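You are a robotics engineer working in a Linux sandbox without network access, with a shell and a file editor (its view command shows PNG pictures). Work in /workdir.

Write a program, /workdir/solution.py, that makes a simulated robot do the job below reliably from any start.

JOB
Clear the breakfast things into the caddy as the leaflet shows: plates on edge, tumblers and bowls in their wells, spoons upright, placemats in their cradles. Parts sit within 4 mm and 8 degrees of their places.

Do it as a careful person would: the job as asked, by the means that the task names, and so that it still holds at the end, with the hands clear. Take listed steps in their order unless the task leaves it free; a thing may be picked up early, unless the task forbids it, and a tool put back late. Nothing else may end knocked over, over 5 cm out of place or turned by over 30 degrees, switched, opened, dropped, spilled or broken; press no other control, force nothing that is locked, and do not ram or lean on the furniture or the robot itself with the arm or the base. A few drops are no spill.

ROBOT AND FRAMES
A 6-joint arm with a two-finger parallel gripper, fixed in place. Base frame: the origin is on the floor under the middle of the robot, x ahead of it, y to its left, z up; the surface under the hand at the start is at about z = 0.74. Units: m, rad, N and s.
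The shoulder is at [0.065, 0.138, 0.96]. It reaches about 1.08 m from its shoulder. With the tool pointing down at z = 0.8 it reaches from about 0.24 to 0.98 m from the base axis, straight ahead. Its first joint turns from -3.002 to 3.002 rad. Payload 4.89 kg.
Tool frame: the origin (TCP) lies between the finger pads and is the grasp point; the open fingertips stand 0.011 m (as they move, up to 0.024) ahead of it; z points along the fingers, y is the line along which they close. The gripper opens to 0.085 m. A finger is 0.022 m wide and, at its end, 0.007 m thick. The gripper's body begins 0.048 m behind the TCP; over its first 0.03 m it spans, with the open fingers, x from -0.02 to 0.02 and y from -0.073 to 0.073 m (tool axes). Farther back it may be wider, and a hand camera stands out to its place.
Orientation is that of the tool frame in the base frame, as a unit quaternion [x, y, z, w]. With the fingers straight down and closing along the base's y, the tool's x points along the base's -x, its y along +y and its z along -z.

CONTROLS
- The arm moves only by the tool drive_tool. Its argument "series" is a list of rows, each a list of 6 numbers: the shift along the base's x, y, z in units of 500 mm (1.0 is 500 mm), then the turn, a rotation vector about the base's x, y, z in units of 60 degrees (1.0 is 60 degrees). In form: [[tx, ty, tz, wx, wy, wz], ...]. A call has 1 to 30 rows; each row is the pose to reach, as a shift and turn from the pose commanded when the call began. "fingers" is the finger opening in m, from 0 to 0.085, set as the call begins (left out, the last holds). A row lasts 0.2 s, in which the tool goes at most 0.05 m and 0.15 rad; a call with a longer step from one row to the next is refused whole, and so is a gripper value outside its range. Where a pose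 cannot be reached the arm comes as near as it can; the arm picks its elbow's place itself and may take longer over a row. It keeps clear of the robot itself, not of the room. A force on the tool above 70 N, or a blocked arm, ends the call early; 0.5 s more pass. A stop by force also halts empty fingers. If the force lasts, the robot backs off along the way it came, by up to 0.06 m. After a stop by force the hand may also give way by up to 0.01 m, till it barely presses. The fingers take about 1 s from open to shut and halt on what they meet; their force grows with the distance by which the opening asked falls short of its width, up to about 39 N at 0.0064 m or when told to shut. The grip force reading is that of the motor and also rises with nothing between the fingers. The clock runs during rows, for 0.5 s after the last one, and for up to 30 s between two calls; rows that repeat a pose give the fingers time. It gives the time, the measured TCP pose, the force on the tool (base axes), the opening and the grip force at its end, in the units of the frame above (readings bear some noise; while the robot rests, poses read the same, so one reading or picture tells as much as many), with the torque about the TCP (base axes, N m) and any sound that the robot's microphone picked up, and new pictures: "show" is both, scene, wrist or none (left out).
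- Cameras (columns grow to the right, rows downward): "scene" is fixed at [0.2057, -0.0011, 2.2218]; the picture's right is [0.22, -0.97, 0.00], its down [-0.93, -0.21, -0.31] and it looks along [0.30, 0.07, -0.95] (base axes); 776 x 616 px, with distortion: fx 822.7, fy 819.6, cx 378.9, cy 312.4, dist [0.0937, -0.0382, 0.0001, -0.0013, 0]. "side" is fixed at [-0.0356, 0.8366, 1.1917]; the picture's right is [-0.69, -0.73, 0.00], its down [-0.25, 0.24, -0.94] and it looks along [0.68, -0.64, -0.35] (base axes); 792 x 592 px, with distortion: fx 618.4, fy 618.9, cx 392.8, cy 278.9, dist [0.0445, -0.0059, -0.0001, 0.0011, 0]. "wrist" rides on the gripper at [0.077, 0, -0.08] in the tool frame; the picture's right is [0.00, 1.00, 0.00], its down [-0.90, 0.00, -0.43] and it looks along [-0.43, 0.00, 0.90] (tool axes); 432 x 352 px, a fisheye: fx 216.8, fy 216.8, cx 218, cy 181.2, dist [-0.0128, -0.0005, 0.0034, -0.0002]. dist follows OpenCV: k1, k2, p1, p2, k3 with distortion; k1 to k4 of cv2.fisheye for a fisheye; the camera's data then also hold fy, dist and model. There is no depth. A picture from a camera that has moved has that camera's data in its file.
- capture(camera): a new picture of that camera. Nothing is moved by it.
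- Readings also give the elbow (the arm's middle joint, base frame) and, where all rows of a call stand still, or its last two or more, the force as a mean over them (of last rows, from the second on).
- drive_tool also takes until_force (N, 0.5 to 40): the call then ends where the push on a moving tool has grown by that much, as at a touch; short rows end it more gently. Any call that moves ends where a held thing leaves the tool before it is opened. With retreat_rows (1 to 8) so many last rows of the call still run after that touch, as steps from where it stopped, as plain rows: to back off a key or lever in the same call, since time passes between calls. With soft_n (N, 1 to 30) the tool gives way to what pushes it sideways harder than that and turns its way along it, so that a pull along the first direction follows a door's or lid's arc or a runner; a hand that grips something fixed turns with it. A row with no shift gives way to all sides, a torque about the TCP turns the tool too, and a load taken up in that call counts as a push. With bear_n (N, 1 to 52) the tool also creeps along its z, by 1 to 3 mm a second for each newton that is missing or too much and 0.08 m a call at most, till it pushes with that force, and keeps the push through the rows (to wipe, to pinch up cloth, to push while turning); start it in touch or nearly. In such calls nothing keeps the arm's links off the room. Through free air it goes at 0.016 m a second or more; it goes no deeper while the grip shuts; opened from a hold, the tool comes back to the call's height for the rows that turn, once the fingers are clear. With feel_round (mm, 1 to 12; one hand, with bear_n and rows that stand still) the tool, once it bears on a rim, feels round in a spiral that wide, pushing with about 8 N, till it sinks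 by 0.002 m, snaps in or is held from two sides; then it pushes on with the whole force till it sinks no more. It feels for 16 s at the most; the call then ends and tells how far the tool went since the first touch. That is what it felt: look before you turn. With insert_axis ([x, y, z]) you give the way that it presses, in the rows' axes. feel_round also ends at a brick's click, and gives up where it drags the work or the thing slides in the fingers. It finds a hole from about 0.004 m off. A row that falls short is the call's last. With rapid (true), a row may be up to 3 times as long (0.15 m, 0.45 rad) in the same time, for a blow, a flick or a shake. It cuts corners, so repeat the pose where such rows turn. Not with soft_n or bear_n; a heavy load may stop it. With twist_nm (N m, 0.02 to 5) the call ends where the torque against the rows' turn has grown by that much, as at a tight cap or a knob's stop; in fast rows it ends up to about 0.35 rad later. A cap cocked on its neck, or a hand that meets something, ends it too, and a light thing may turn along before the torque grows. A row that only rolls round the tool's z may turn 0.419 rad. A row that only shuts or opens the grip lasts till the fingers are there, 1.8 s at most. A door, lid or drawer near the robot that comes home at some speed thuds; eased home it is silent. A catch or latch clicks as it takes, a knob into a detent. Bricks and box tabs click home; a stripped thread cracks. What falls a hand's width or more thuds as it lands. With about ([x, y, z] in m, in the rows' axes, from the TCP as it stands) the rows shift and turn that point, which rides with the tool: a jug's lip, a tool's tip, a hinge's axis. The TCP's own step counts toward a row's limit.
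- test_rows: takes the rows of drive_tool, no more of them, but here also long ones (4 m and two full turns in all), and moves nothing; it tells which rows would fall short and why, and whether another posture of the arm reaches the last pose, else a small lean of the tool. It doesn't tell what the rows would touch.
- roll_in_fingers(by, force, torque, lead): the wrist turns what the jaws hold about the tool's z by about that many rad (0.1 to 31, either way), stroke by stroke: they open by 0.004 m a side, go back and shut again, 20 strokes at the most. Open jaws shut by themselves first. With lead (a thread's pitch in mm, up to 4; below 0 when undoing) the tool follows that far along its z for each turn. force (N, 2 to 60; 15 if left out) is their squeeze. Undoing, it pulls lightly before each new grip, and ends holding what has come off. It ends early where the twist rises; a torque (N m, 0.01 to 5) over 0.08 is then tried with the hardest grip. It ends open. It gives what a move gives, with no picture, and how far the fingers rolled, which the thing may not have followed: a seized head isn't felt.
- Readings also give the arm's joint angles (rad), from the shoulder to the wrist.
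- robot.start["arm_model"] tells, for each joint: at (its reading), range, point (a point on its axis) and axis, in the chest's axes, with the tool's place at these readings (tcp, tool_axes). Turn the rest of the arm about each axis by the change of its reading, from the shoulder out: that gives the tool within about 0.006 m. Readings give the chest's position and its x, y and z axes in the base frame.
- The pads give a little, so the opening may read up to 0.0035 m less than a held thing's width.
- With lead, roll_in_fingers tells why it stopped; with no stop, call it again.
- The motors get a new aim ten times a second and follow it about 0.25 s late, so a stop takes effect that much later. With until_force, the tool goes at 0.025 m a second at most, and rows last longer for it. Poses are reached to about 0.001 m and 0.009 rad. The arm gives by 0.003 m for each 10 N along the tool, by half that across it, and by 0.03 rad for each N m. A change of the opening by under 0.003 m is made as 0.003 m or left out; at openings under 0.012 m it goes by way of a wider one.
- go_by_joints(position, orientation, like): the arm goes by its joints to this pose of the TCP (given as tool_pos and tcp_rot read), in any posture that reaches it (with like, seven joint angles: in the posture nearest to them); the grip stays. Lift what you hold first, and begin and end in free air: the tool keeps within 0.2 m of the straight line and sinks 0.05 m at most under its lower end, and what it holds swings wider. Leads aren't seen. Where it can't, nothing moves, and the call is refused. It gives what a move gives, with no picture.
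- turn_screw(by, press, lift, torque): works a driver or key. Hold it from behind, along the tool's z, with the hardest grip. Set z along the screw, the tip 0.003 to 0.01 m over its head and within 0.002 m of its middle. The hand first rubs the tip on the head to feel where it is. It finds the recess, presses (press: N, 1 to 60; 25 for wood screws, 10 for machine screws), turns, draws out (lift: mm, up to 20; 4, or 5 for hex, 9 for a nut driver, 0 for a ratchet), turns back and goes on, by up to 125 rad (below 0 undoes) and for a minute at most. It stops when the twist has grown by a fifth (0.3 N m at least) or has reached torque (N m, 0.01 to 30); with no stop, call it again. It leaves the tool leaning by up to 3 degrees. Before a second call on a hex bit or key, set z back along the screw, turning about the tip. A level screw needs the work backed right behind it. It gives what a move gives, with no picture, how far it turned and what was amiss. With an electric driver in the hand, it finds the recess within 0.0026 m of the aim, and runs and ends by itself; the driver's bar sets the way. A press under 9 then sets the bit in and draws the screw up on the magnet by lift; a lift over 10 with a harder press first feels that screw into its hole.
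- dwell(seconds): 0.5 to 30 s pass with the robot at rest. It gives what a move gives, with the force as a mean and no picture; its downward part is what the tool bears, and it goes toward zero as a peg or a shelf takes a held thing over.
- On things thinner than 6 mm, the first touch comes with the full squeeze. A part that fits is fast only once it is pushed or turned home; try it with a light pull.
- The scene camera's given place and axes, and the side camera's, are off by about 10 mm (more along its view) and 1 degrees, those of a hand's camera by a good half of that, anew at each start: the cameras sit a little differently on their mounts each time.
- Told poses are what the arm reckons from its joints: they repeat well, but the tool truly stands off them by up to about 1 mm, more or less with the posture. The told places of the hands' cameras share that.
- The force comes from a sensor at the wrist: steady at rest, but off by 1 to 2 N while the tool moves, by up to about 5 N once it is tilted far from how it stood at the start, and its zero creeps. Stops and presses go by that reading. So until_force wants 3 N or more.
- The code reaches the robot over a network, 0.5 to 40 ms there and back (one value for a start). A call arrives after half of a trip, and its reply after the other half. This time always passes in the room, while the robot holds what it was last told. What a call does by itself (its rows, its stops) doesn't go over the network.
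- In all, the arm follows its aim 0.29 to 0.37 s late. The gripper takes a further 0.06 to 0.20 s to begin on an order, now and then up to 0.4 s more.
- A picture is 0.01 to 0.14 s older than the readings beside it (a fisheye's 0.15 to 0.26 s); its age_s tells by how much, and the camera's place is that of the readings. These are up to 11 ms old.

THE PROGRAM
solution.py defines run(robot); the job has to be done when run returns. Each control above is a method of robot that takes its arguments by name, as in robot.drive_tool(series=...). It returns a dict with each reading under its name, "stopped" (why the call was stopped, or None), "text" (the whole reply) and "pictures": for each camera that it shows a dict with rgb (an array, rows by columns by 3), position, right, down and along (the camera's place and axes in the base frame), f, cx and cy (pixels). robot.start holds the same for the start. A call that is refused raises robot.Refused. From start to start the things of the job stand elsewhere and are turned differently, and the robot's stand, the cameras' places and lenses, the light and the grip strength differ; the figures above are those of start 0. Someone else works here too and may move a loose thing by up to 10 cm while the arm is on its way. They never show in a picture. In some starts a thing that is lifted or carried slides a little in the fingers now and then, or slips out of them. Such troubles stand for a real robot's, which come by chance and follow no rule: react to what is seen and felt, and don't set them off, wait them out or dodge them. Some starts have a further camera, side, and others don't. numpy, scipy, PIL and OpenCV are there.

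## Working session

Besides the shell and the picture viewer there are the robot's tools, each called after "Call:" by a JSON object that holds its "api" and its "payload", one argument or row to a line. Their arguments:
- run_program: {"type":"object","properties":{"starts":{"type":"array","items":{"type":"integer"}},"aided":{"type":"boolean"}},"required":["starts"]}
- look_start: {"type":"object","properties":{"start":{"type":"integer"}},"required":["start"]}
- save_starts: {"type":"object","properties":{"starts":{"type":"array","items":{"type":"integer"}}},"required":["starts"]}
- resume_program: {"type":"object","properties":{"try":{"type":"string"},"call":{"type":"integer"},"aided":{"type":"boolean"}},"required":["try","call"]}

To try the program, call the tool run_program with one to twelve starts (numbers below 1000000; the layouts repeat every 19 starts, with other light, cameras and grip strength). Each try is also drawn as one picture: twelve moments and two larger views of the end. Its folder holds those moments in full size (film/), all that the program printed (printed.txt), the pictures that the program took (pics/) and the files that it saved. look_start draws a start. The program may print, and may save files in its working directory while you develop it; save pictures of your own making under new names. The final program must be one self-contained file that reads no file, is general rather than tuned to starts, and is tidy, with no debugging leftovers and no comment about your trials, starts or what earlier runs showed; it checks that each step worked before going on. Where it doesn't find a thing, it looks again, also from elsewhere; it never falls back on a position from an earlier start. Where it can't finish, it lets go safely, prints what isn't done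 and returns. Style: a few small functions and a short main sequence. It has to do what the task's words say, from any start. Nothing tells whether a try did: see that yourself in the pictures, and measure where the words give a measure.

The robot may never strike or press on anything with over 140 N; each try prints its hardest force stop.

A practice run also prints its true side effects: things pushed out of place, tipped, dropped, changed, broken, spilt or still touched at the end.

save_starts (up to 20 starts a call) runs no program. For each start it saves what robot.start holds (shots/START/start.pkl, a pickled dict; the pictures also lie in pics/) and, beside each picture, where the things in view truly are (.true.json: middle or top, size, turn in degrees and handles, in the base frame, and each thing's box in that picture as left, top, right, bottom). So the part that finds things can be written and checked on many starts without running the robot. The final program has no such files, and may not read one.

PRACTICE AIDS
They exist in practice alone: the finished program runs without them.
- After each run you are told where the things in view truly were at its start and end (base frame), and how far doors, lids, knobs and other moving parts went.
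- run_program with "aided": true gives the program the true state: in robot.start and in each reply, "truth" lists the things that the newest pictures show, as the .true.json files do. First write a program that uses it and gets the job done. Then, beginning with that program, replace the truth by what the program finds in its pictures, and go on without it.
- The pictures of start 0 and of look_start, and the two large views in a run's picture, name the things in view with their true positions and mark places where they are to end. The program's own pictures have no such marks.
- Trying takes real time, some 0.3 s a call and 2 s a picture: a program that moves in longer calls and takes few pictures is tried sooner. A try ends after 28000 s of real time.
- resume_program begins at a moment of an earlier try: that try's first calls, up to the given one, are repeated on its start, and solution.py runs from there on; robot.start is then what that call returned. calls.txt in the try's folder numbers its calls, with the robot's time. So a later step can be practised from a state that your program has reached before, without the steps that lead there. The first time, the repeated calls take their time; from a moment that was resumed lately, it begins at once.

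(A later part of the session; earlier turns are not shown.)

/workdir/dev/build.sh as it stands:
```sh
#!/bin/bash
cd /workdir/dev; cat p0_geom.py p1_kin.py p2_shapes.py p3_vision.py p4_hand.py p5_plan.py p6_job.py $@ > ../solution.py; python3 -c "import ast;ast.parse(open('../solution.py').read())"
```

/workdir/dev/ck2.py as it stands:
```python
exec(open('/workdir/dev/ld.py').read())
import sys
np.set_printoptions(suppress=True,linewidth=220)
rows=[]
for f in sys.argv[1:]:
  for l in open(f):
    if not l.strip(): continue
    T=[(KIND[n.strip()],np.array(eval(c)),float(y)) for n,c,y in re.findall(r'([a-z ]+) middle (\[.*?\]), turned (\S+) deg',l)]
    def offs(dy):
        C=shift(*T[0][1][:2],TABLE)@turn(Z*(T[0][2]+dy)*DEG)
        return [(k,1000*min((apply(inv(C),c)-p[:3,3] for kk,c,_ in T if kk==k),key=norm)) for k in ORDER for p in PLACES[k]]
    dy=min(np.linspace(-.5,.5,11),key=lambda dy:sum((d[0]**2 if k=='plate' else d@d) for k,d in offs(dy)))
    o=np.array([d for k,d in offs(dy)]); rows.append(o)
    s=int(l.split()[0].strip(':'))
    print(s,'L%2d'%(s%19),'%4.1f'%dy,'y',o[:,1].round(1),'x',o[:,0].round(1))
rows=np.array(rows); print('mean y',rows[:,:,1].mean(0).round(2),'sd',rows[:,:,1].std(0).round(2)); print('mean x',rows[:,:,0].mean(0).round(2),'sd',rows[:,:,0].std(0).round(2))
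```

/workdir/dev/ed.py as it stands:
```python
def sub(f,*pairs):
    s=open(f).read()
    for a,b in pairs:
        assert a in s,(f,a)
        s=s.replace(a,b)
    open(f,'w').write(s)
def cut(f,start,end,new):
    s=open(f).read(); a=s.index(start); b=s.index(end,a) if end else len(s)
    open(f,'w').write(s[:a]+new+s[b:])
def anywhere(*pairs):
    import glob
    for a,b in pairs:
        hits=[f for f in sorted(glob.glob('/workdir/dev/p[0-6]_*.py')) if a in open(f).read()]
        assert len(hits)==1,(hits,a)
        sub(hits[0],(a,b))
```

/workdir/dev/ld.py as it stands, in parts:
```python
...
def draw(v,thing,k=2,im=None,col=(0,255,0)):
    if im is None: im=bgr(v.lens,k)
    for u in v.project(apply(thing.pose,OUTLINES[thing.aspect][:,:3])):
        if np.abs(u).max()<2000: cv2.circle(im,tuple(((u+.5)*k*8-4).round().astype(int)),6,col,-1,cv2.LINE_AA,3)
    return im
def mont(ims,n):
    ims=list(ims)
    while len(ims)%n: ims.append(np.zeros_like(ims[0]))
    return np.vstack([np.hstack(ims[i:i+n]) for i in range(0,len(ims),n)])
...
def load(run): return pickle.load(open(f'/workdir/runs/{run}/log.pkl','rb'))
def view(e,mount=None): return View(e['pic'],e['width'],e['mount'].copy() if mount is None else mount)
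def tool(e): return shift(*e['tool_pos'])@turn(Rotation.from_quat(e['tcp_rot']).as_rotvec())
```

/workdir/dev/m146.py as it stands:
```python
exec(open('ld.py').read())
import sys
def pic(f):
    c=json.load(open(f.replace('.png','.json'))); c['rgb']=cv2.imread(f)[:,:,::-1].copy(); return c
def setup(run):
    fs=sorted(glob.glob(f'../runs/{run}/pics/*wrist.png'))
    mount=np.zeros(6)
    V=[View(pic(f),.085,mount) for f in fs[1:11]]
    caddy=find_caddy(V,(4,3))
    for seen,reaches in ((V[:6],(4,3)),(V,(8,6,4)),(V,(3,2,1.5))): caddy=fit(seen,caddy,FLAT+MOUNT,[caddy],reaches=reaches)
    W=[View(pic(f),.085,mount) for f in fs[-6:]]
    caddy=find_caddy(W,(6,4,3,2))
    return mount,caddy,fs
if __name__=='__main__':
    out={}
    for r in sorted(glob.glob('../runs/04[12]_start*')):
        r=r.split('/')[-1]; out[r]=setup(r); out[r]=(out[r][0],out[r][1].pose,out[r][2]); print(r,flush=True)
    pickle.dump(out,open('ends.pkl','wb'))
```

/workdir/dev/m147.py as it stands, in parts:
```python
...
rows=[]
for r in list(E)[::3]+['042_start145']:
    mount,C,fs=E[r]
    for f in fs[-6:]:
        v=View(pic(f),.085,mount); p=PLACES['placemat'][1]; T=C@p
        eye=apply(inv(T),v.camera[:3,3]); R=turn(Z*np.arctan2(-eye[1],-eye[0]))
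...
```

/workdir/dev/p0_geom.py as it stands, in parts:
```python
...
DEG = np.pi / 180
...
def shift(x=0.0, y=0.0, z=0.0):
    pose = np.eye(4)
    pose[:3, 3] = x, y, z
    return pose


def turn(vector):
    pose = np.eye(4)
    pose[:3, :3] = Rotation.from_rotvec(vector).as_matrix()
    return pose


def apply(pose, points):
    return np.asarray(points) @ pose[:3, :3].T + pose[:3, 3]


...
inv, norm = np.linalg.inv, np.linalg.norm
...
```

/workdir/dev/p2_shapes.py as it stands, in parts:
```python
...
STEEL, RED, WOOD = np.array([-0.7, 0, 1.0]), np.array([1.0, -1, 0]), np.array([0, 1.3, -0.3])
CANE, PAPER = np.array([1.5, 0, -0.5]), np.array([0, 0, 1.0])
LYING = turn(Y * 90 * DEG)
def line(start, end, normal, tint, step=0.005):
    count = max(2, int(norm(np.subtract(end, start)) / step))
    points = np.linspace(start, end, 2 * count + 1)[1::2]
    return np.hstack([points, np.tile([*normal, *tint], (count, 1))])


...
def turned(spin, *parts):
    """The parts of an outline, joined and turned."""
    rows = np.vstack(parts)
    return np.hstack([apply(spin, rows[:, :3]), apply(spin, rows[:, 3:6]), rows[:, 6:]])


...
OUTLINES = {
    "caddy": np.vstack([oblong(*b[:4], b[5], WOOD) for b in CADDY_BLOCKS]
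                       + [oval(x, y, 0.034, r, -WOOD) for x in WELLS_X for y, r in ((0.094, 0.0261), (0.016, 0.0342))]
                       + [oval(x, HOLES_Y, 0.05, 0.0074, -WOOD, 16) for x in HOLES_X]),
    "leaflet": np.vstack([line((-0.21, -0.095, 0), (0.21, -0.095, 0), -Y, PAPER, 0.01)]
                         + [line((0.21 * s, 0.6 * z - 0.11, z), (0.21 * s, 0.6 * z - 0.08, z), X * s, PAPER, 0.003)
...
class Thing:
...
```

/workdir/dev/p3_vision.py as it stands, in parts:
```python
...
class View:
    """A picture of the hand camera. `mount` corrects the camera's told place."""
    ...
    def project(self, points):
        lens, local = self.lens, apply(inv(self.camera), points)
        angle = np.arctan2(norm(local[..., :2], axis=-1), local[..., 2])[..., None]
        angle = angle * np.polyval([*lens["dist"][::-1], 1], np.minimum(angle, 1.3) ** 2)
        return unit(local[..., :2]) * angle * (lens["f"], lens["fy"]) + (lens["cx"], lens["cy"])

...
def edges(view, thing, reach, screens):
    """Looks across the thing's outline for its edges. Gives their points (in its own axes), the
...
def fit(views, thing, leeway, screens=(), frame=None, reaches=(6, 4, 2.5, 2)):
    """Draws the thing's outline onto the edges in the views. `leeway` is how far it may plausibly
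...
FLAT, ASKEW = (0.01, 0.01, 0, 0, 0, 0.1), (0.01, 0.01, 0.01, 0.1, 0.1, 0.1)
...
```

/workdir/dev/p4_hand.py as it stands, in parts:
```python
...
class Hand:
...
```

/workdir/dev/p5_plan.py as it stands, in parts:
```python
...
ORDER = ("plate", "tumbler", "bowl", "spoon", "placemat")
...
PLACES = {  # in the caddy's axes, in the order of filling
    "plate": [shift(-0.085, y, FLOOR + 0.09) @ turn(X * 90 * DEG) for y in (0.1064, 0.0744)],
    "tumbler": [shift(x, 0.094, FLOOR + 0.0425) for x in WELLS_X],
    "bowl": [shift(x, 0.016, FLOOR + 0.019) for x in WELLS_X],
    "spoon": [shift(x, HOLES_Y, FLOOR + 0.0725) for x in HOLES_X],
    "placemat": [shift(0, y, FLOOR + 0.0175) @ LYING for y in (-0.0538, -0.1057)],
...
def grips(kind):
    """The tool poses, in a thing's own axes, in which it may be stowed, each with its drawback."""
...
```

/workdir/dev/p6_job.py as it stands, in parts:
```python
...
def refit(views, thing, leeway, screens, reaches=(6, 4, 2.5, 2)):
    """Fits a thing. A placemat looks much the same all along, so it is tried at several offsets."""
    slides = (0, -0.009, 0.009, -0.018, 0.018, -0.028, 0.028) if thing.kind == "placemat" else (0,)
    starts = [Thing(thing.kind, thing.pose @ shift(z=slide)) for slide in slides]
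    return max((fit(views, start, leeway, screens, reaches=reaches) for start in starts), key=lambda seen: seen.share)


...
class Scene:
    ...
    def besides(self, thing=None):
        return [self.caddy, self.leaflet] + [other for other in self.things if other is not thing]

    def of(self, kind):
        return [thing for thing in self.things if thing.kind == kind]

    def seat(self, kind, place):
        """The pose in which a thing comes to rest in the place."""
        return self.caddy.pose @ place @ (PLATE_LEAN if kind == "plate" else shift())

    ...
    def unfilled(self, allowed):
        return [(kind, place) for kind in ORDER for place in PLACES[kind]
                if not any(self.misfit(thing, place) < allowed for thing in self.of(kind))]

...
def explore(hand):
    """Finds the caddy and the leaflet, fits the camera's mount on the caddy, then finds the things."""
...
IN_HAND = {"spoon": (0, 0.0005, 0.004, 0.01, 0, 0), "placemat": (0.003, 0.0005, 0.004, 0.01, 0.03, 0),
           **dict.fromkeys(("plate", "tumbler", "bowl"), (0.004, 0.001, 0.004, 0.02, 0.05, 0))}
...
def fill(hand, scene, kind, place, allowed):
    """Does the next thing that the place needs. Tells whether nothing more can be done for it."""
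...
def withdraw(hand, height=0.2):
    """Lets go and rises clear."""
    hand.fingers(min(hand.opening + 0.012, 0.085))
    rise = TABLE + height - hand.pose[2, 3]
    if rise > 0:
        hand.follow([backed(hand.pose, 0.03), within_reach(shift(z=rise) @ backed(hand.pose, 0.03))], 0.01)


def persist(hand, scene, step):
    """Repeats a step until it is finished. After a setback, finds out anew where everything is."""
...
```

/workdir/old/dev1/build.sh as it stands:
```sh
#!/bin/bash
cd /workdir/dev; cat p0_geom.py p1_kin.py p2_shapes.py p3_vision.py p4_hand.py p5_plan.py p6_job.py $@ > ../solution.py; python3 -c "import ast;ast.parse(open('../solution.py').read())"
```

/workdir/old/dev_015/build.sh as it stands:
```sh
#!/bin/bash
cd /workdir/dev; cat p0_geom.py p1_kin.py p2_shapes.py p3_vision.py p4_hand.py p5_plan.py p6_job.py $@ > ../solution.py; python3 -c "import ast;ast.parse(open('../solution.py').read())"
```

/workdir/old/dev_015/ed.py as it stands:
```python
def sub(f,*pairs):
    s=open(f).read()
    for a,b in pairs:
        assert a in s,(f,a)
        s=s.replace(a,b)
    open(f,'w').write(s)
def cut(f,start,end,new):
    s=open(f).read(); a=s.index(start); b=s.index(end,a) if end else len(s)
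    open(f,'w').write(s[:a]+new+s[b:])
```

View /workdir/v/m147.png

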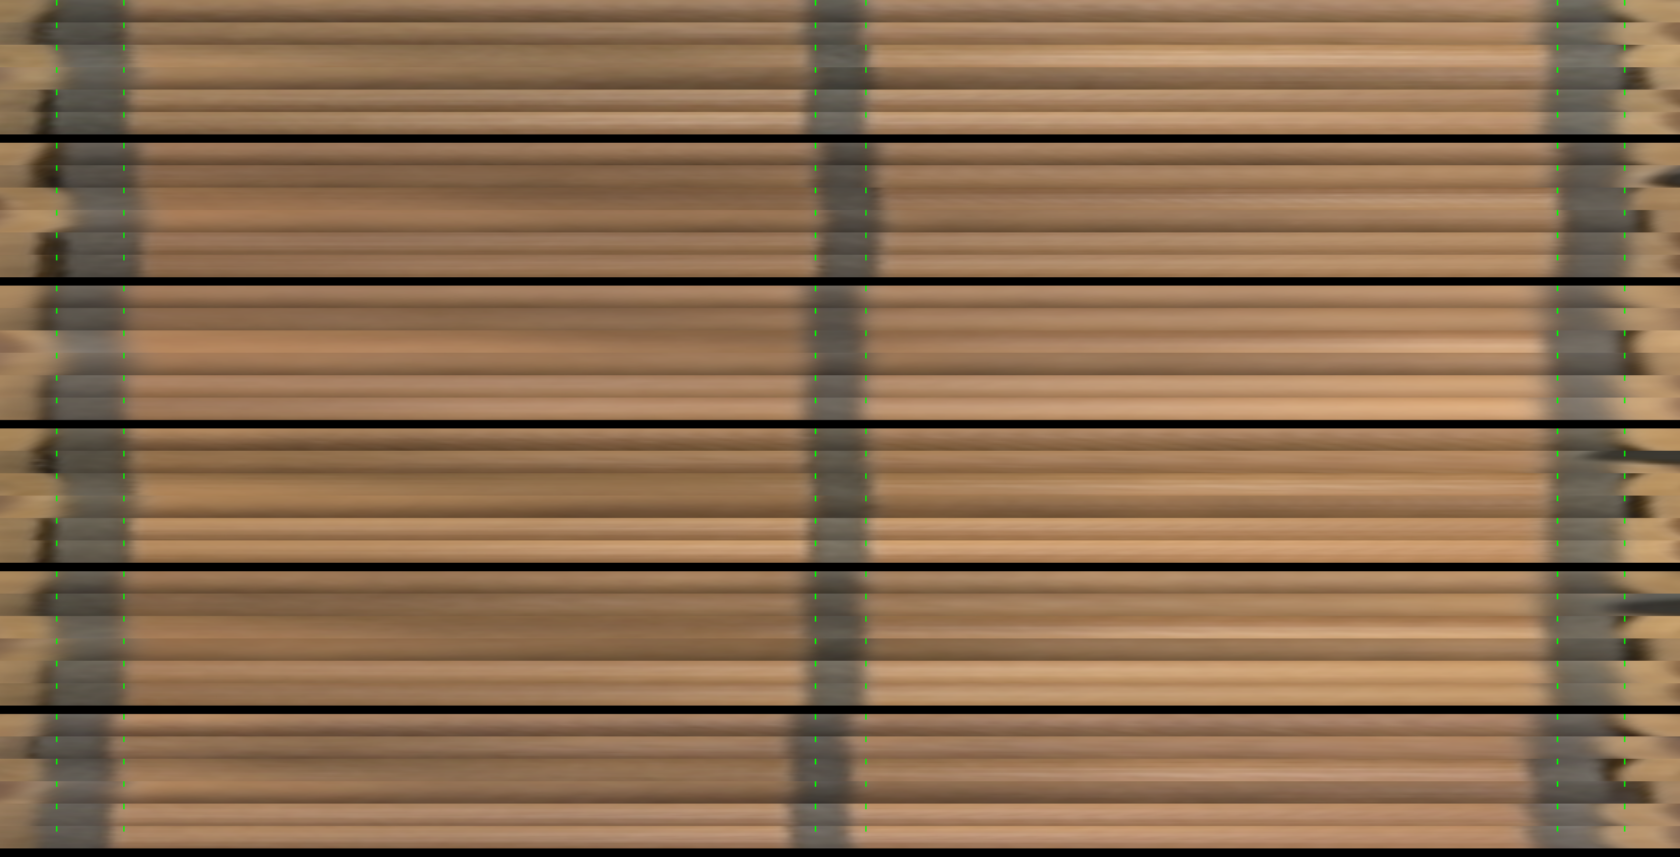

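```bash
cd /workdir/dev; cat > m148.py <<'EOF'
__name__='x'
exec(open('m146.py').read())
E=pickle.load(open('ends.pkl','rb'))
def outline(b,e):
    return turned(inv(LYING),
        *[line((-0.125, 0.0175 * s, 0), (0.125, 0.0175 * s, 0), Y * s, CANE) for s in (-1, 1)],
        *[line((x * s, -0.007, 0.017), (x * s, 0.007, 0.017), X * s * side, -STEEL, 0.0015) for s in (-1, 1) for x, side in ((b, -1), (e, 1))])
for b,e in ((.0045,.128),(.0055,.1265)):
    OUTLINES['placemat']=outline(b,e); sd=[]; res={}; o=''
    for r,(mount,C,fs) in E.items():
        sc=Scene(Thing('caddy',C),Thing('leaflet',shift(2,0,0))); sc.things=[Thing(k,sc.seat(k,p)) for k in ORDER for p in PLACES[k]]
        W=[View(pic(f),.085,mount) for f in fs[-6:]]
        for t in sc.of('placemat'):
            s=refit(W[:4],t,FLAT,sc.besides(t)); x=lambda s:1000*(s.pose-t.pose)[:3,3]@C[:3,0]
            each=[x(fit([w],t,FLAT,sc.besides(t))) for w in W]; sd.append(np.std(each)); o+=' %.1f'%x(s)
            for w in W:
                P,px,n,wt,_=edges(w,s,3,sc.besides(t))
                m=((px-w.project(apply(s.pose,P)))*n).sum(1); k=((w.project(apply(s.pose,P+.001*Z))-w.project(apply(s.pose,P)))*n).sum(1)
                for z in (-e,-b,b,e):
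                    sel=np.abs(P[:,2]-z)<1e-6
                    res.setdefault(z,[]).extend((m/np.where(sel,k,1))[sel])
        o+=' |'
    print(b,e,'sd of single views %.2f'%np.mean(sd),{z:(round(float(np.median(v)),2),round(float(np.std(v)),2)) for z,v in res.items()}); print(o,flush=True)
EOF
time python3 m148.py; python3 ck2.py e041.txt e042.txt | awk '/ L/{gsub(/[\[\]]/," "); printf " %s %s |", $(NF-1), $NF}'
```

```text
0.0045 0.128 sd of single views 0.83 {-0.128: (0.06, 1.73), -0.0045: (-0.37, 1.44), 0.0045: (0.83, 1.7), 0.128: (0.11, 1.27)}
 0.6 -1.1 | 1.0 2.0 | 1.2 1.7 | 2.5 0.8 | 1.2 -0.7 | 1.1 2.4 | -0.7 -0.4 | -3.6 0.4 | 2.3 2.1 | 1.3 2.5 | 0.9 -2.1 | 1.0 -4.2 | 0.9 1.2 |
0.0055 0.1265 sd of single views 1.31 {-0.1265: (-0.23, 1.08), -0.0055: (-0.25, 1.08), 0.0055: (-0.22, 1.07), 0.1265: (0.51, 1.09)}
 1.9 1.6 | 1.8 2.2 | 1.9 2.7 | 2.7 4.1 | 1.6 0.3 | 2.1 2.3 | 0.2 0.9 | -0.4 2.4 | -1.4 3.2 | 1.7 2.3 | 2.4 -3.3 | -0.8 -1.2 | 1.7 1.5 |
 -0.3 0.4 | -1.2 -0.4 | 0. 1.1 | 1. 2. | -0.7 -1.4 | -0.6 -0.1 | -1.8 -1.5 | -2.6 0.4 | 0.5 0. | -0.8 0.5 | -0.2 -1.5 | 1. -3.8 | -1.3 -1.5 |
real	0m34.159s
user	0m34.276s
sys	0m0.080s
```

```bash
cd /workdir/dev; cat > m149.py <<'EOF'
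__name__='x'
exec(open('m148.py').read().split('for b,e in')[0])
b,e=.0055,.1265
OUTLINES['placemat']=outline(b,e)
for r in ('041_start134','041_start137','042_start145'):
    mount,C,fs=E[r]
    sc=Scene(Thing('caddy',C),Thing('leaflet',shift(2,0,0))); sc.things=[Thing(k,sc.seat(k,p)) for k in ORDER for p in PLACES[k]]
    W=[View(pic(f),.085,mount) for f in fs[-6:]]
    t=sc.of('placemat')[1]; s=t; print(r)
    for w in W:
        P,px,n,wt,_=edges(w,s,4,sc.besides(t))
        m=((px-w.project(apply(s.pose,P)))*n).sum(1); k=((w.project(apply(s.pose,P+.001*Z))-w.project(apply(s.pose,P)))*n).sum(1)
        o=''
        for z in (-e,-b,b,e):
            sel=np.abs(P[:,2]-z)<1e-6
            o+=' %5.1f(%d w%.1f)'%(np.median(m[sel]/k[sel]),sel.sum(),wt[sel].mean()) if sel.any() else ' -'
        print(o,[round(float(1000*(fit([w],t,FLAT,sc.besides(t),reaches=(6,4,2.5,2,2,2,2)[:n]).pose-t.pose)[:3,3]@C[:3,0]),1) for n in range(1,8)])
EOF
python3 m149.py
```

```text
041_start134
   1.8(9 w0.5)   1.7(9 w0.5)   2.1(9 w0.4)   1.5(9 w0.4) [1.3, 1.7, 1.6, 1.5, 1.5, 1.5, 1.5]
  -3.4(9 w0.4)   1.3(9 w0.5)   0.9(9 w0.5)  -5.2(4 w0.5) [-0.6, 0.2, 1.2, 1.3, 1.3, 1.3, 1.3]
   1.6(9 w0.5)   1.5(9 w0.4)   1.5(9 w0.5)   1.6(9 w0.4) [1.1, 1.6, 1.7, 1.6, 1.6, 1.6, 1.6]
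   2.9(9 w0.6)  -1.4(9 w0.6)  -2.0(9 w0.7)   2.3(9 w0.4) [-1.5, -1.8, -1.9, -1.8, -1.8, -1.8, -1.8]
   1.5(9 w0.4)   1.3(9 w0.6)   0.9(9 w0.4)   1.8(9 w0.5) [1.1, 1.4, 1.3, 1.3, 1.3, 1.3, 1.3]
   0.9(9 w0.4)   1.2(9 w0.5)   1.1(9 w0.4)   1.3(9 w0.5) [1.0, 1.0, 1.0, 1.0, 1.0, 1.0, 1.0]
041_start137
  -1.4(9 w0.6)  -0.8(9 w0.4)  -1.8(9 w0.4)  -2.2(9 w0.4) [-0.9, -1.5, -1.5, -1.5, -1.4, -1.4, -1.4]
   2.8(9 w0.5)   2.9(9 w0.4)  -1.8(9 w0.4)   4.6(9 w0.5) [2.8, 3.3, 3.2, 3.2, 3.2, 3.2, 3.2]
  -0.2(9 w0.6)  -0.4(9 w0.4)  -0.3(9 w0.6)  -0.8(9 w0.4) [-0.1, -0.2, -0.1, -0.1, -0.1, -0.1, -0.1]
  -0.8(9 w0.6)  -0.4(9 w0.4)  -0.7(9 w0.5)  -0.1(9 w0.5) [-0.4, -0.7, -0.6, -0.5, -0.5, -0.5, -0.5]
  -0.2(9 w0.5)   3.9(9 w0.4)  -0.5(9 w0.4)  -1.3(9 w0.5) [1.2, 2.6, 3.9, 4.0, 4.0, 4.0, 4.0]
  -0.4(9 w0.5)   3.2(9 w0.4)  -1.0(9 w0.5)   4.6(9 w0.5) [0.3, -0.4, -0.7, -0.6, -0.6, -0.6, -0.6]
042_start145
  -0.7(9 w0.5)  -0.5(9 w0.5)  -0.7(9 w0.4)   0.7(9 w0.4) [-0.7, -0.9, -0.9, -0.9, -0.9, -0.9, -0.9]
  -1.5(9 w0.4)  -1.4(9 w0.6)  -1.1(9 w0.4)  -0.9(3 w0.5) [-1.5, -1.5, -1.5, -1.5, -1.5, -1.5, -1.5]
  -0.3(9 w0.5)  -1.6(9 w0.5)  -1.3(9 w0.4)  -1.6(9 w0.5) [-1.5, -1.3, -1.3, -1.3, -1.3, -1.3, -1.3]
   0.8(9 w0.5)  -0.5(9 w0.6)  -1.6(9 w0.4)  -4.6(9 w0.4) [-1.4, -2.2, -3.8, -5.0, -5.1, -5.1, -5.1]
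  -1.6(9 w0.3)  -1.4(9 w0.5)  -1.6(9 w0.4)  -0.7(9 w0.6) [-1.6, -1.6, -1.6, -1.6, -1.6, -1.6, -1.6]
  -1.5(9 w0.4)  -1.6(9 w0.6)  -1.5(9 w0.3)  -0.9(9 w0.5) [-1.5, -1.5, -1.5, -1.6, -1.6, -1.6, -1.6]
```

```bash
cd /workdir/dev; cat > m150.py <<'EOF'
__name__='x'
exec(open('m146.py').read())
E=pickle.load(open('ends.pkl','rb'))
TR=np.array([-.3,.4,-1.2,-.4,0,1.1,1,2,-.7,-1.4,-.6,-.1,-1.8,-1.5,-2.6,.4,.5,0,-.8,.5,-.2,-1.5,1,-3.8,-1.3,-1.5])
def outline(b,e,tint):
    return turned(inv(LYING),
        *[line((-0.125, 0.0175 * s, 0), (0.125, 0.0175 * s, 0), Y * s, CANE) for s in (-1, 1)],
        *[line((x * s, -0.007, 0.017), (x * s, 0.007, 0.017), X * s * side, tint, 0.0015) for s in (-1, 1) for x, side in ((b, -1), (e, 1))])
for b,e,tint in ((.0045,.128,-STEEL),(.0055,.1265,CANE),(.0055,.1265,(1,0,0)),(.0055,.1265,(.5,.5,0)),(.0055,.1265,(.3,.6,.1))):
    OUTLINES['placemat']=outline(b,e,tint); sd=[]; res={}; o=[]; sh=[]
    for r,(mount,C,fs) in E.items():
        sc=Scene(Thing('caddy',C),Thing('leaflet',shift(2,0,0))); sc.things=[Thing(k,sc.seat(k,p)) for k in ORDER for p in PLACES[k]]
        W=[View(pic(f),.085,mount) for f in fs[-6:]]
        for t in sc.of('placemat'):
            s=refit(W[:4],t,FLAT,sc.besides(t)); x=lambda s:1000*(s.pose-t.pose)[:3,3]@C[:3,0]
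            each=[x(fit([w],t,FLAT,sc.besides(t))) for w in W]; sd.append(np.std(each)); o.append(x(s)); sh.append(s.share)
            for w in W:
                P,px,n,wt,_=edges(w,s,3,sc.besides(t))
                m=((px-w.project(apply(s.pose,P)))*n).sum(1); k=((w.project(apply(s.pose,P+.001*Z))-w.project(apply(s.pose,P)))*n).sum(1)
                for z in (-e,-b,b,e):
                    sel=np.abs(P[:,2]-z)<1e-6
                    res.setdefault(z,[]).extend((m/np.where(sel,k,1))[sel])
    print(b,e,tint,'share %.2f sd of single views %.2f'%(np.mean(sh),np.mean(sd)),{z:(round(float(np.median(v)),2),round(float(np.std(v)),2)) for z,v in res.items()}); print('  vs truth mean %.2f sd %.2f'%((o-TR).mean(),(o-TR).std()),np.round(o,1),flush=True)
EOF
time python3 m150.py
```

```text
0.0045 0.128 [ 0.7 -0.  -1. ] share 0.58 sd of single views 0.83 {-0.128: (0.06, 1.73), -0.0045: (-0.37, 1.44), 0.0045: (0.83, 1.7), 0.128: (0.11, 1.27)}
  vs truth mean 1.05 sd 1.20 [ 0.6 -1.1  1.   2.   1.2  1.7  2.5  0.8  1.2 -0.7  1.1  2.4 -0.7 -0.4 -3.6  0.4  2.3  2.1  1.3  2.5  0.9 -2.1  1.  -4.2  0.9  1.2]
0.0055 0.1265 [ 1.5  0.  -0.5] share 0.73 sd of single views 0.41 {-0.1265: (-0.18, 0.51), -0.0055: (0.02, 0.56), 0.0055: (-0.33, 0.5), 0.1265: (-0.02, 0.58)}
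  vs truth mean 0.07 sd 0.46 [-0.4 -0.5 -0.6 -0.  -0.   0.5  0.4  1.5 -0.6 -2.2 -0.3 -0.1 -1.4 -0.9 -2.7  0.4  0.8  0.8 -0.7 -0.1 -0.2 -0.9  1.4 -3.4 -0.7 -1.1]
0.0055 0.1265 (1, 0, 0) share 0.73 sd of single views 0.42 {-0.1265: (-0.17, 0.51), -0.0055: (-0.01, 0.58), 0.0055: (-0.35, 0.52), 0.1265: (-0.02, 0.58)}
  vs truth mean 0.05 sd 0.46 [-0.4 -0.5 -0.7 -0.  -0.   0.5  0.4  1.6 -0.7 -2.2 -0.3 -0.1 -1.4 -0.9 -2.7  0.3  0.8  0.8 -0.8 -0.1 -0.2 -0.9  1.4 -3.4 -0.7 -1.1]
0.0055 0.1265 (0.5, 0.5, 0) share 0.73 sd of single views 0.42 {-0.1265: (-0.16, 0.51), -0.0055: (-0.02, 0.59), 0.0055: (-0.34, 0.53), 0.1265: (-0.02, 0.57)}
  vs truth mean 0.04 sd 0.46 [-0.4 -0.6 -0.7 -0.  -0.1  0.5  0.4  1.6 -0.7 -2.2 -0.3 -0.1 -1.4 -0.9 -2.7  0.3  0.8  0.7 -0.8 -0.1 -0.2 -0.8  1.4 -3.4 -0.7 -1.1]
0.0055 0.1265 (0.3, 0.6, 0.1) share 0.72 sd of single views 0.42 {-0.1265: (-0.15, 0.51), -0.0055: (-0.03, 0.58), 0.0055: (-0.33, 0.53), 0.1265: (-0.02, 0.58)}
  vs truth mean 0.04 sd 0.47 [-0.4 -0.6 -0.7 -0.  -0.1  0.5  0.3  1.5 -0.7 -2.2 -0.3 -0.1 -1.4 -0.9 -2.7  0.4  0.8  0.7 -0.8 -0.1 -0.2 -0.8  1.4 -3.5 -0.7 -1.1]
real	1m31.130s
user	1m31.130s
sys	0m0.184s
```

```bash
cd /workdir/dev; ls ../runs/*/log.pkl | tail -40 | cut -d/ -f3 | tr '\n' ' '; cat > m151.py <<'EOF'
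exec(open('ld.py').read())
def outline(b,e,tint):
    return turned(inv(LYING),
        *[line((-0.125, 0.0175 * s, 0), (0.125, 0.0175 * s, 0), Y * s, CANE) for s in (-1, 1)],
        *[line((x * s, -0.007, 0.017), (x * s, 0.007, 0.017), X * s * side, tint, 0.0015) for s in (-1, 1) for x, side in ((b, -1), (e, 1))])
O=[outline(.0045,.128,-STEEL),outline(.0055,.1266,CANE)]
runs=[f.split('/')[-2] for f in sorted(glob.glob('../runs/*/log.pkl'))][-45:]
R={}; rng=np.random.default_rng(0)
for r in runs:
    try: L=load(r)
    except Exception: continue
    for e in L:
        if e['by'] not in('grasp','check_grip','transfer') or not e['truth']: continue
        T=tool(e)
        for t in e['truth']:
            if t['name']!='rolled placemat' or norm(np.array(t['centre'])-T[:3,3])>(.02 if e['by']=='check_grip' else .09) or abs(e['width']-.045)>.015: continue
            P=shift(*t['centre'])@turn(Z*t['yaw']*DEG)@LYING
            if abs(P[:3,2]@T[:3,1])>.1: continue
            v=view(e); st=Thing('placemat',P@shift(z=rng.uniform(-.004,.004)))
            out=[]
            for o in O:
                OUTLINES['placemat']=o
                if e['by']=='check_grip':
                    fr=st.pose@turn(Z*np.arctan2(*(st.pose[:3,:3].T@T[:3,2])[1::-1]))
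                    s=fit([v],st,IN_HAND['placemat'],(),fr,(10,6,4,2.5,2))
                else: s=refit([v],st,FLAT,[])
                d=(s.pose-P)[:3,3]; ax=P[:3,2]*np.sign(P[:3,2]@T[:3,0])
                out+=[1000*d@ax,s.share]
            R.setdefault(e['by'],[]).append(out)
for k,v in R.items():
    v=np.array(v); print(k,len(v),'mean',v.mean(0),'sd',v.std(0),'min',v.min(0),'max',v.max(0))
EOF
time python3 m151.py
```

```text
020_start76 020_start79 020_start80 020_start84 020_start89 025_start107 027_start107 028_start107 028_start112 028_start113 028_start114 031_start190 031_start193 031_start198 031_start201 031_start203 031_start207 033_start209 033_start217 033_start220 033_start222 033_start224 033_start226 034_start209 034_start226 035_start209 037_start228 037_start229 037_start244 037_start246 038_start228 038_start229 038_start244 038_start246 039_start229 039_start244 039_start248 040_start250 040_start253 040_start258 grasp 78 mean [-0.35  0.86  0.02  0.94] sd [0.89 0.08 0.87 0.09] min [-2.1   0.55 -1.79  0.61] max [1.96 0.95 1.95 1.  ]
check_grip 21 mean [0.89 0.62 1.07 0.69] sd [1.54 0.17 2.03 0.24] min [-1.71  0.37 -3.58  0.19] max [4.49 0.86 6.42 0.93]
transfer 92 mean [-0.91  0.65  0.02  0.74] sd [4.59 0.13 0.92 0.14] min [-31.6    0.3   -2.43   0.34] max [1.71 0.87 1.7  0.97]
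real	0m30.087s
user	0m29.244s
sys	0m0.967s
```

```bash
cd /workdir/dev; cat > m152.py <<'EOF'
exec(open('m151.py').read().split('R={}')[0])
R=[]; ims=[]
for r in runs:
    L=load(r)
    for n,e in enumerate(L):
        if e['by']!='check_grip' or not e['truth'] or abs(e['width']-.034)>.004: continue
        T=tool(e); lean=15*round(np.degrees(np.arccos(min(1,-T[2,2])))/15)
        t=min((t for t in e['truth'] if t['name']=='rolled placemat'),key=lambda t:norm(np.array(t['centre'])-T[:3,3]),default=None)
        if t is None or norm(np.array(t['centre'])-T[:3,3])>.04 or lean>30: continue
        st=Thing('placemat',T@inv(grips('placemat')[lean//15][0])); v=view(e); out=[]; S=[]
        for o in O:
            OUTLINES['placemat']=o
            s=fit([v],st,IN_HAND['placemat'],(),st.pose,(10,6,4,2.5,2)); S.append(s)
            d=s.pose[:3,3]-t['centre']; out+=[1000*d@st.pose[:3,2],1000*d[2],s.share]
        R.append(out)
        if max(abs(out[0]),abs(out[3]))>2.5: print(r,n,np.round(out,2),'true slide',(1000*(t['centre']-st.pose[:3,3])@st.pose[:3,:3]).round(1)); ims.append(draw(v,S[1],1))
v=np.array(R); print(len(v),'mean',v.mean(0),'sd',v.std(0),'min',v.min(0),'max',v.max(0))
if ims: cv2.imwrite('../v/m152.png',mont(ims[:12],4))
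EOF
time python3 m152.py
```

```text
015_start57 106 [-2.53  1.32  0.49 -0.38  0.96  0.69] true slide [-3.7  0.2  0.8]
015_start57 113 [-4.55 -1.32  0.32 -1.92  1.04  0.6 ] true slide [-4.2  0.2  0.5]
015_start57 120 [-2.87  0.73  0.48 -0.21  0.33  0.68] true slide [-3.3  0.2  1.2]
015_start60 59 [-2.78  3.17  0.35 -2.29  1.78  0.49] true slide [0.7 0.7 0.9]
020_start74 52 [-2.31  0.62  0.54  2.62  3.71  0.43] true slide [ 5.7 -0.4  2. ]
020_start79 56 [-3.55  1.69  0.29 -3.74  1.18  0.52] true slide [-0.5  0.   0. ]
020_start89 73 [-43.78  11.48   0.27 -43.68  11.65   0.28] true slide [11.2 -0.2 43.4]
031_start201 78 [2.57 0.55 0.28 1.91 0.51 0.48] true slide [ 0.8 -0.8 -0.5]
031_start207 85 [-1.94  0.84  0.51 -3.53  2.45  0.59] true slide [ 0.1 -0.5  0.6]
034_start209 67 [-3.77  4.7   0.72 -3.82  3.83  0.83] true slide [15.1 -0.5  3.4]
148 mean [-0.82  0.76  0.65 -0.92  0.6   0.75] sd [3.72 1.16 0.19 3.67 1.13 0.17] min [-43.78  -1.32   0.18 -43.68  -0.94   0.28] max [ 2.57 11.48  0.89  2.62 11.65  0.96]
real	0m5.309s
user	0m5.192s
sys	0m0.284s
```

```bash
cd /workdir/dev; python3 - <<'EOF'
from ed import *
anywhere(("X * s * side, -STEEL, 0.0015)","X * s * side, CANE, 0.0015)"),("((0.0045, -1), (0.128, 1))","((0.0055, -1), (0.1266, 1))"))
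EOF
./build.sh harness.py
```

```text
(no output)
```

Call:
{"api": "run_program", "payload": {
  "starts": [146,260],
  "aided": true
}}

```text
start 146: the program ran to its end; ended at 935 s after 414 calls; force stops 0; side effects: none; picture: runs/045_start146/film.png
truly, at the start (base frame, m): clearing caddy middle [0.758, 0.07, 0.784], turned -90.0 degrees; breakfast plate middle [0.681, 0.365, 0.75], turned -5.0 degrees; steel curry bowl middle [0.958, 0.169, 0.759], turned 167.0 degrees; steel tumbler middle [0.838, 0.352, 0.782], turned -114.0 degrees; breakfast spoon middle [0.95, 0.364, 0.746], turned 123.0 degrees; rolled placemat middle [0.831, 0.529, 0.757], turned 12.0 degrees; breakfast plate middle [0.675, -0.235, 0.75], turned -20.0 degrees; steel curry bowl middle [0.841, -0.213, 0.759], turned -91.0 degrees; steel tumbler middle [0.846, -0.325, 0.782], turned -91.0 degrees; breakfast spoon middle [0.949, -0.204, 0.746], turned -84.0 degrees; rolled placemat middle [0.769, -0.406, 0.757], turned -2.0 degrees
truly, at the end (base frame, m): clearing caddy middle [0.758, 0.07, 0.784], turned -90.0 degrees; breakfast plate middle [0.867, 0.155, 0.841], turned -91.0 degrees; steel curry bowl middle [0.774, 0.012, 0.771], turned 128.0 degrees; steel tumbler middle [0.852, 0.011, 0.794], turned -104.0 degrees; breakfast spoon middle [0.764, 0.194, 0.824], turned 10.0 degrees; rolled placemat middle [0.653, 0.071, 0.769], turned 90.0 degrees; breakfast plate middle [0.835, 0.155, 0.841], turned 91.0 degrees; steel curry bowl middle [0.774, -0.068, 0.771], turned -89.0 degrees; steel tumbler middle [0.851, -0.066, 0.794], turned -99.0 degrees; breakfast spoon middle [0.767, 0.115, 0.824], turned 1.0 degrees; rolled placemat middle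 [0.705, 0.07, 0.769], turned 90.0 degrees
{'Looking again: the fingers did not get hold of the tumbler': 1, 'Looking again: stopped in row 24: the held thing left the tool; the commanded pose is now': 1, 'Looking again: stopped in row 8: the held thing left the tool; the commanded pose is now t': 1}

start 260: the program ran to its end; ended at 756 s after 319 calls; force stops 0; side effects: none; picture: runs/045_start260/film.png
truly, at the start (base frame, m): clearing caddy middle [0.758, 0.07, 0.784], turned -90.0 degrees; breakfast plate middle [0.681, 0.365, 0.75], turned -5.0 degrees; steel curry bowl middle [0.958, 0.169, 0.759], turned 167.0 degrees; steel tumbler middle [0.838, 0.352, 0.782], turned -114.0 degrees; breakfast spoon middle [0.95, 0.364, 0.746], turned 123.0 degrees; rolled placemat middle [0.831, 0.529, 0.757], turned 12.0 degrees; breakfast plate middle [0.675, -0.235, 0.75], turned -20.0 degrees; steel curry bowl middle [0.841, -0.213, 0.759], turned -91.0 degrees; steel tumbler middle [0.846, -0.325, 0.782], turned -91.0 degrees; breakfast spoon middle [0.949, -0.204, 0.746], turned -84.0 degrees; rolled placemat middle [0.769, -0.406, 0.757], turned -2.0 degrees
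truly, at the end (base frame, m): clearing caddy middle [0.758, 0.07, 0.784], turned -90.0 degrees; breakfast plate middle [0.867, 0.154, 0.841], turned -91.0 degrees; steel curry bowl middle [0.774, 0.012, 0.771], turned -159.0 degrees; steel tumbler middle [0.851, 0.012, 0.794], turned -104.0 degrees; breakfast spoon middle [0.765, 0.195, 0.824], turned 9.0 degrees; rolled placemat middle [0.653, 0.071, 0.769], turned 90.0 degrees; breakfast plate middle [0.835, 0.154, 0.841], turned 91.0 degrees; steel curry bowl middle [0.774, -0.067, 0.771], turned -88.0 degrees; steel tumbler middle [0.852, -0.066, 0.794], turned -93.0 degrees; breakfast spoon middle [0.764, 0.116, 0.824], turned 6.0 degrees; rolled placemat middle [0.705, 0.071, 0.769], turned 90.0 degrees
{}
```

```bash
cd /workdir/dev; ./build.sh; grep -v -e "pic " -e "cand " -e "fit check " ../runs/045_start146/trace.txt | cut -c1-190 | grep -v -e "fit revise" -e "fit confirm" | head -120
```

```text
  fit find_caddy caddy n6 share 0.86 sight 3.71 moved [ 0.5 -1.   0. ] 0.4deg err [-0.5 -3.   0. ]
  fit explore caddy n6 share 0.86 sight 3.67 moved [-0.1 -3.9  0. ] 0.4deg err [-0.4  0.9  0. ]
  fit explore caddy n10 share 0.86 sight 6.82 moved [-0.4  1.4 -0. ] 0.1deg err [-0.  -0.5  0. ]
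  fit explore caddy n10 share 0.85 sight 6.82 moved [-0. -0. -0.] 0.0deg err [-0.  -0.5  0. ]
  fit explore leaflet n10 share 0.86 sight 5.17 moved [3.4 2.1 0. ] 0.6deg err [ -1.4  -1.1 133. ]
  gauged []
== bowl from [0.957 0.169 0.759] to [0.81  0.45  0.759] opening 0.085  t=50 cpu=32
  fit grasp bowl n1 share 0.82 sight 1.00 moved [ 0.6 -0.2 -0. ] 1.9deg err [0.1 0.3 0. ]
  fit check_grip bowl n1 share 0.95 sight 0.75 moved [-0.3 -0.8 -0.2] 0.8deg err [ 0.8 -0.1  0.6]
  fit check_grip bowl n1 share 0.87 sight 0.73 moved [-0.3  0.1  0.7] 0.2deg err [ 0.6 -0.3  0.4]
  feel short 2.2 deliver
  fit transfer bowl n1 share 0.83 sight 1.00 moved [ 0.4  0.3 -0. ] 2.7deg err [-0.4 -0.3  0. ]
  misfit 109.25 [-437.    36.9  -11.8]
  gauged []
== plate from [0.681 0.364 0.75 ] to [0.864 0.156 0.842] opening 0.016  t=112 cpu=37
  fit grasp plate n1 share 0.96 sight 0.79 moved [-0.5  1.8  0. ] 1.3deg err [ 0.2 -0.8  0. ]
  fit check_grip plate n1 share 0.87 sight 0.61 moved [-0.2  0.2 -3.9] 1.4deg err [0.  0.2 0.6]
  fit check_grip plate n1 share 0.81 sight 0.61 moved [-1.7 -0.5  0.1] 1.2deg err [-1.3  0.1  0.4]
  feel short 1.7 deliver
  misfit 0.00 [0. 0. 0.]
  gauged [array([ 3.7,  0.5, -0. ])]
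== plate from [0.868 0.152 0.842] to [0.864 0.156 0.842] opening 0.016  t=175 cpu=39
  misfit 0.00 [0. 0. 0.]
  gauged [array([-0.2,  0.4, -0. ])]
  gauged [array([-0. ,  0.7, -0. ])]
== plate from [ 0.676 -0.233  0.75 ] to [0.832 0.156 0.842] opening 0.016  t=209 cpu=41
  fit grasp plate n1 share 1.00 sight 0.77 moved [ 0.  -1.5  0. ] 3.5deg err [-0.7  0.   0. ]
  fit check_grip plate n1 share 1.00 sight 0.61 moved [ 0.1 -0.4 -2.9] 1.3deg err [-0.8 -0.2  0.4]
  fit check_grip plate n1 share 0.72 sight 0.61 moved [-1.6 -0.2  0. ] 1.1deg err [-0.3 -0.4  0.1]
    [call 106] stopped in row 10: the force on the tool changed by as much as was ask F=[0.3, -0.6, -1.8] w=0.0036
  feel short 1.9 deliver
  misfit 0.00 [0. 0. 0.]
  gauged [array([ 0.9,  1. , -0.1]), array([-0.2,  0.7, -0. ])]
== tumbler from [0.837 0.352 0.783] to [0.852 0.013 0.794] opening 0.078  t=270 cpu=43
  fit grasp tumbler n1 share 1.00 sight 1.00 moved [0.2 0.5 0. ] 0.0deg err [ 0.8 -0.3 -0.5]
  fit check_grip tumbler n1 share 0.97 sight 0.58 moved [-0.2  0.9 -0.7] 0.7deg err [ 0. -1.  1.]
  fit check_grip tumbler n1 share 0.77 sight 0.58 moved [ 0.2  0.4 -0.5] 0.2deg err [-0.1 -2.1  0.4]
    [call 128] stopped in row 29: the force on the tool changed by as much as was ask F=[-1.0, 0.4, 0.6] w=0.0564
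  feel short 1.7 deliver
  fit transfer tumbler n1 share 1.00 sight 1.00 moved [-1.2 -2.2  0. ] 0.0deg err [ 1.1 -0.1 -0.3]
  misfit 0.55 [ 2.2 -1.2  0. ]
== tumbler from [ 0.846 -0.324  0.782] to [ 0.852 -0.065  0.794] opening 0.078  t=309 cpu=45
  fit grasp tumbler n1 share 1.00 sight 1.00 moved [ 0.8 -0.6  0. ] 0.0deg err [-0.6 -0.1 -0.5]
Looking again: the fingers did not get hold of the tumbler
  gauged [array([ 0.8,  1.1, -0.1]), array([-0.2,  0.8, -0. ])]
== tumbler from [ 0.93  -0.309  0.783] to [ 0.852 -0.065  0.794] opening 0.078  t=356 cpu=55
  fit grasp tumbler n1 share 0.99 sight 1.00 moved [0.2 0.5 0. ] 0.0deg err [-0.1 -0.2 -0.5]
  fit check_grip tumbler n1 share 0.51 sight 0.56 moved [ 0.6 -0.  -1. ] 0.7deg err [-1.5 -0.2  0. ]
  fit check_grip tumbler n1 share 0.87 sight 0.58 moved [0.1 0.1 0.4] 0.1deg err [-1.7 -0.1  0. ]
  feel short 2.2 deliver
  fit transfer tumbler n1 share 0.99 sight 1.00 moved [-0.1 -0.7  0. ] 0.0deg err [-1.2  0.2 -0.3]
  misfit 0.18 [ 0.7 -0.1  0. ]
== bowl from [0.81  0.45  0.759] to [0.774 0.013 0.771] opening 0.085  t=397 cpu=57
  fit grasp bowl n1 share 1.00 sight 1.00 moved [-0.1  0.8 -0. ] 0.0deg err [-0.3 -1.1  0. ]
  fit check_grip bowl n1 share 0.96 sight 0.73 moved [ 1.  -0.3 -0.9] 0.5deg err [-0.4 -0.6 -0. ]
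    [call 181] stopped in row 24: the held thing left the tool; the commanded pose is F=[-0.3, 0.2, 0.2] w=0.0084
Looking again: stopped in row 24: the held thing left the tool; the commanded pose is now the measured one
  gauged [array([ 0.5,  0.9, -0. ]), array([-0.6,  0.5, -0. ])]
== bowl from [0.705 0.125 0.77 ] to [0.774 0.013 0.771] opening 0.085  t=454 cpu=67
  fit grasp bowl n1 share 1.00 sight 1.00 moved [-0.1  0.2 -0. ] 0.3deg err [-0.5 -0.5  0.6]
  fit check_grip bowl n1 share 0.97 sight 0.69 moved [0.3 0.5 0.2] 2.0deg err [-0.4 -0.9  0.7]
  fit check_grip bowl n1 share 0.99 sight 0.69 moved [-0.2 -0.4  0.4] 0.1deg err [-0.4 -1.2  0.7]
    [call 211] stopped in row 28: the force on the tool changed by as much as was ask F=[-0.9, 0.4, 0.1] w=0.072
  feel short 3.6 deliver
  fit transfer bowl n1 share 1.00 sight 1.00 moved [-0.1 -0.5  0. ] 0.0deg err [-0.3 -0.6  0.2]
  misfit 0.12 [ 0.5 -0.1  0. ]
== bowl from [ 0.841 -0.213  0.759] to [ 0.774 -0.066  0.771] opening 0.085  t=492 cpu=69
  fit grasp bowl n1 share 1.00 sight 1.00 moved [-0.8  0.3  0. ] 0.9deg err [ 0.5 -0.6  0. ]
  fit check_grip bowl n1 share 0.99 sight 0.73 moved [ 0.1  0.7 -1.1] 0.4deg err [ 0.4 -1.   0.2]
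  fit check_grip bowl n1 share 0.91 sight 0.73 moved [ 0.   0.6 -0.2] 0.0deg err [-0.6 -1.   0.2]
    [call 228] stopped in row 29: the force on the tool changed by as much as was ask F=[-0.8, -0.3, 0.2] w=0.0732
  feel short 2.2 deliver
  fit transfer bowl n1 share 1.00 sight 1.00 moved [-0.5 -1.3  0. ] 0.0deg err [ 0.1 -1.   0.2]
  misfit 0.34 [ 1.3 -0.5  0. ]
== spoon from [0.948 0.363 0.746] to [0.87  0.36  0.746] opening 0.022  t=525 cpu=73
  fit grasp spoon n1 share 0.94 sight 0.94 moved [1.1 0.1 0. ] 0.5deg err [ 0.4  0.5 -0. ]
  fit check_grip spoon n1 share 0.82 sight 0.43 moved [-1.3  1.1 -0. ] 0.4deg err [ 0.4 -1.4  1.5]
  fit check_grip spoon n1 share 0.83 sight 0.43 moved [ 0.  -0.3 -0. ] 0.2deg err [ 0.1 -0.4  2.1]
  fit transfer spoon n1 share 0.94 sight 0.87 moved [-0.1 -0.9  0. ] 0.2deg err [ 0.1 -0.1  0. ]
  misfit 42.45 [-164.   104.6  -78.3]
== spoon from [0.87  0.359 0.746] to [0.765 0.195 0.824] opening 0.022  t=567 cpu=75
  fit grasp spoon n1 share 0.93 sight 0.92 moved [0.1 0.1 0. ] 0.4deg err [-0.  -0.2 -0. ]
  fit check_grip spoon n1 share 0.89 sight 0.60 moved [-1.4 -0.6 -0. ] 0.0deg err [1.3 0.1 0.5]
  fit check_grip spoon n1 share 0.88 sight 0.60 moved [ 0.5 -0.3 -1. ] 0.7deg err [ 0.3 -0.7  0.9]
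  feel short 1.6 deliver
  fit transfer spoon n1 share 0.99 sight 0.85 moved [ 0.8  1.3 -0. ] 1.5deg err [-0.2 -1.5 -0.3]
  misfit 0.00 [0. 0. 0.]
  fit square spoon n2 share 0.79 sight 2.00 moved [-1.9  0.1 -0. ] 1.4deg err [ 0.6 -1.2  0.7]
== spoon from [ 0.949 -0.204  0.746] to [ 0.9   -0.21   0.746] opening 0.022  t=633 cpu=80
  fit grasp spoon n1 share 0.66 sight 0.97 moved [ 0.5 -2.6 -0. ] 0.2deg err [-0.6  2.2  0. ]
  fit check_grip spoon n1 share 0.52 sight 0.53 moved [-0.7  2.2  0. ] 0.0deg err [-0.3  0.2  1.4]
  fit check_grip spoon n1 share 0.51 sight 0.53 moved [ 0.2 -0.5 -0. ] 0.3deg err [-0.8  0.1  1.7]
  fit transfer spoon n1 share 0.52 sight 0.91 moved [-0.4 -1.  -0. ] 0.8deg err [0.4 1.  0. ]
  misfit 81.55 [326.2 134.2 -78.3]
== spoon from [ 0.9   -0.211  0.746] to [0.765 0.115 0.824] opening 0.022  t=676 cpu=82
  fit grasp spoon n1 share 0.90 sight 0.93 moved [0.7 1.2 0. ] 0.4deg err [-0.3 -0.2  0. ]
  fit check_grip spoon n1 share 0.71 sight 0.60 moved [ 0.8 -0.9 -0. ] 0.0deg err [-1.2  0.4  0.2]
    [call 311] stopped in row 8: the held thing left the tool; the commanded pose is  F=[0.4, 1.0, -0.7] w=0.0
Looking again: stopped in row 8: the held thing left the tool; the commanded pose is now the measured one
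  gauged [array([ 0.8,  1.1, -0.1]), array([-0.4,  0.6, -0. ])]
== spoon from [ 0.796 -0.21   0.746] to [0.765 0.115 0.824] opening 0.022  t=729 cpu=91
  fit grasp spoon n1 share 0.93 sight 0.93 moved [ 0.3 -0.4  0. ] 0.0deg err [-1.   0.7  0. ]
  fit check_grip spoon n1 share 0.90 sight 0.60 moved [ 0.6 -0.1  0. ] 0.4deg err [-1.3  0.9 -0.4]
  fit check_grip spoon n1 share 0.76 sight 0.60 moved [-0.   0.1 -2.4] 0.3deg err [ 0.4 -1.2  1.9]
  fit transfer spoon n1 share 0.98 sight 0.88 moved [ 1.5  1.3 -0. ] 1.7deg err [-2.  -1.5  0.7]
  misfit 0.00 [0. 0. 0.]
  fit square spoon n2 share 0.85 sight 2.00 moved [ 1.6  0.5 -0. ] 1.8deg err [-0.1 -0.7  0.7]
== placemat from [ 0.77  -0.406  0.757] to [0.705 0.071 0.769] opening 0.055  t=807 cpu=93
  fit grasp placemat n1 share 0.96 sight 0.89 moved [-0.8  0.4  0. ] 0.1deg err [-0.2 -0.2 -0.5]
  fit check_grip placemat n1 share 0.87 sight 0.62 moved [-0.6  0.4  0.7] 0.4deg err [-0.1 -0.8 -0.4]
  fit check_grip placemat n1 share 0.36 sight 0.63 moved [-0.2  0.5 -0.4] 0.3deg err [ 0.4 -0.6 -0.4]
    [call 375] stopped in row 2: the force on the tool changed by as much as was aske F=[-0.3, 0.8, -0.3] w=0.0348
  feel short 1.9 deliver
  fit transfer placemat n1 share 0.54 sight 0.88 moved [-0.1 -0.3  0. ] 0.4deg err [ 0.5 -0.4 -0.3]
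  misfit 0.14 [ 0.3 -0.1  0. ]
== placemat from [0.83  0.529 0.757] to [0.653 0.071 0.769] opening 0.055  t=856 cpu=96
  fit grasp placemat n1 share 0.96 sight 0.90 moved [0.8 1.7 0. ] 0.2deg err [ 0.6 -1.4 -0.5]
  fit check_grip placemat n1 share 0.89 sight 0.64 moved [-0.   0.6 -0.6] 0.2deg err [ 1.2 -1.2 -0.5]
  fit check_grip placemat n1 share 0.54 sight 0.65 moved [-0.3  0.1  0.5] 0.2deg err [ 0.6  0.4 -0.6]
    [call 395] stopped in row 3: the force on the tool changed by as much as was aske F=[-0.6, 0.4, -0.2] w=0.0348
```

```bash
cd /workdir/dev; cat > nofetch.py <<'EOF'


def run(robot):
    hand = Hand(robot)
    scene = explore(hand)
    for kind, place in scene.unfilled(1)[:6]:
        persist(hand, scene, lambda attempt: fill(hand, scene, kind, place, 1 + 0.1 * attempt))
    withdraw(hand, 0.3)
EOF
./build.sh nofetch.py harness.py
```

```text
(no output)
```

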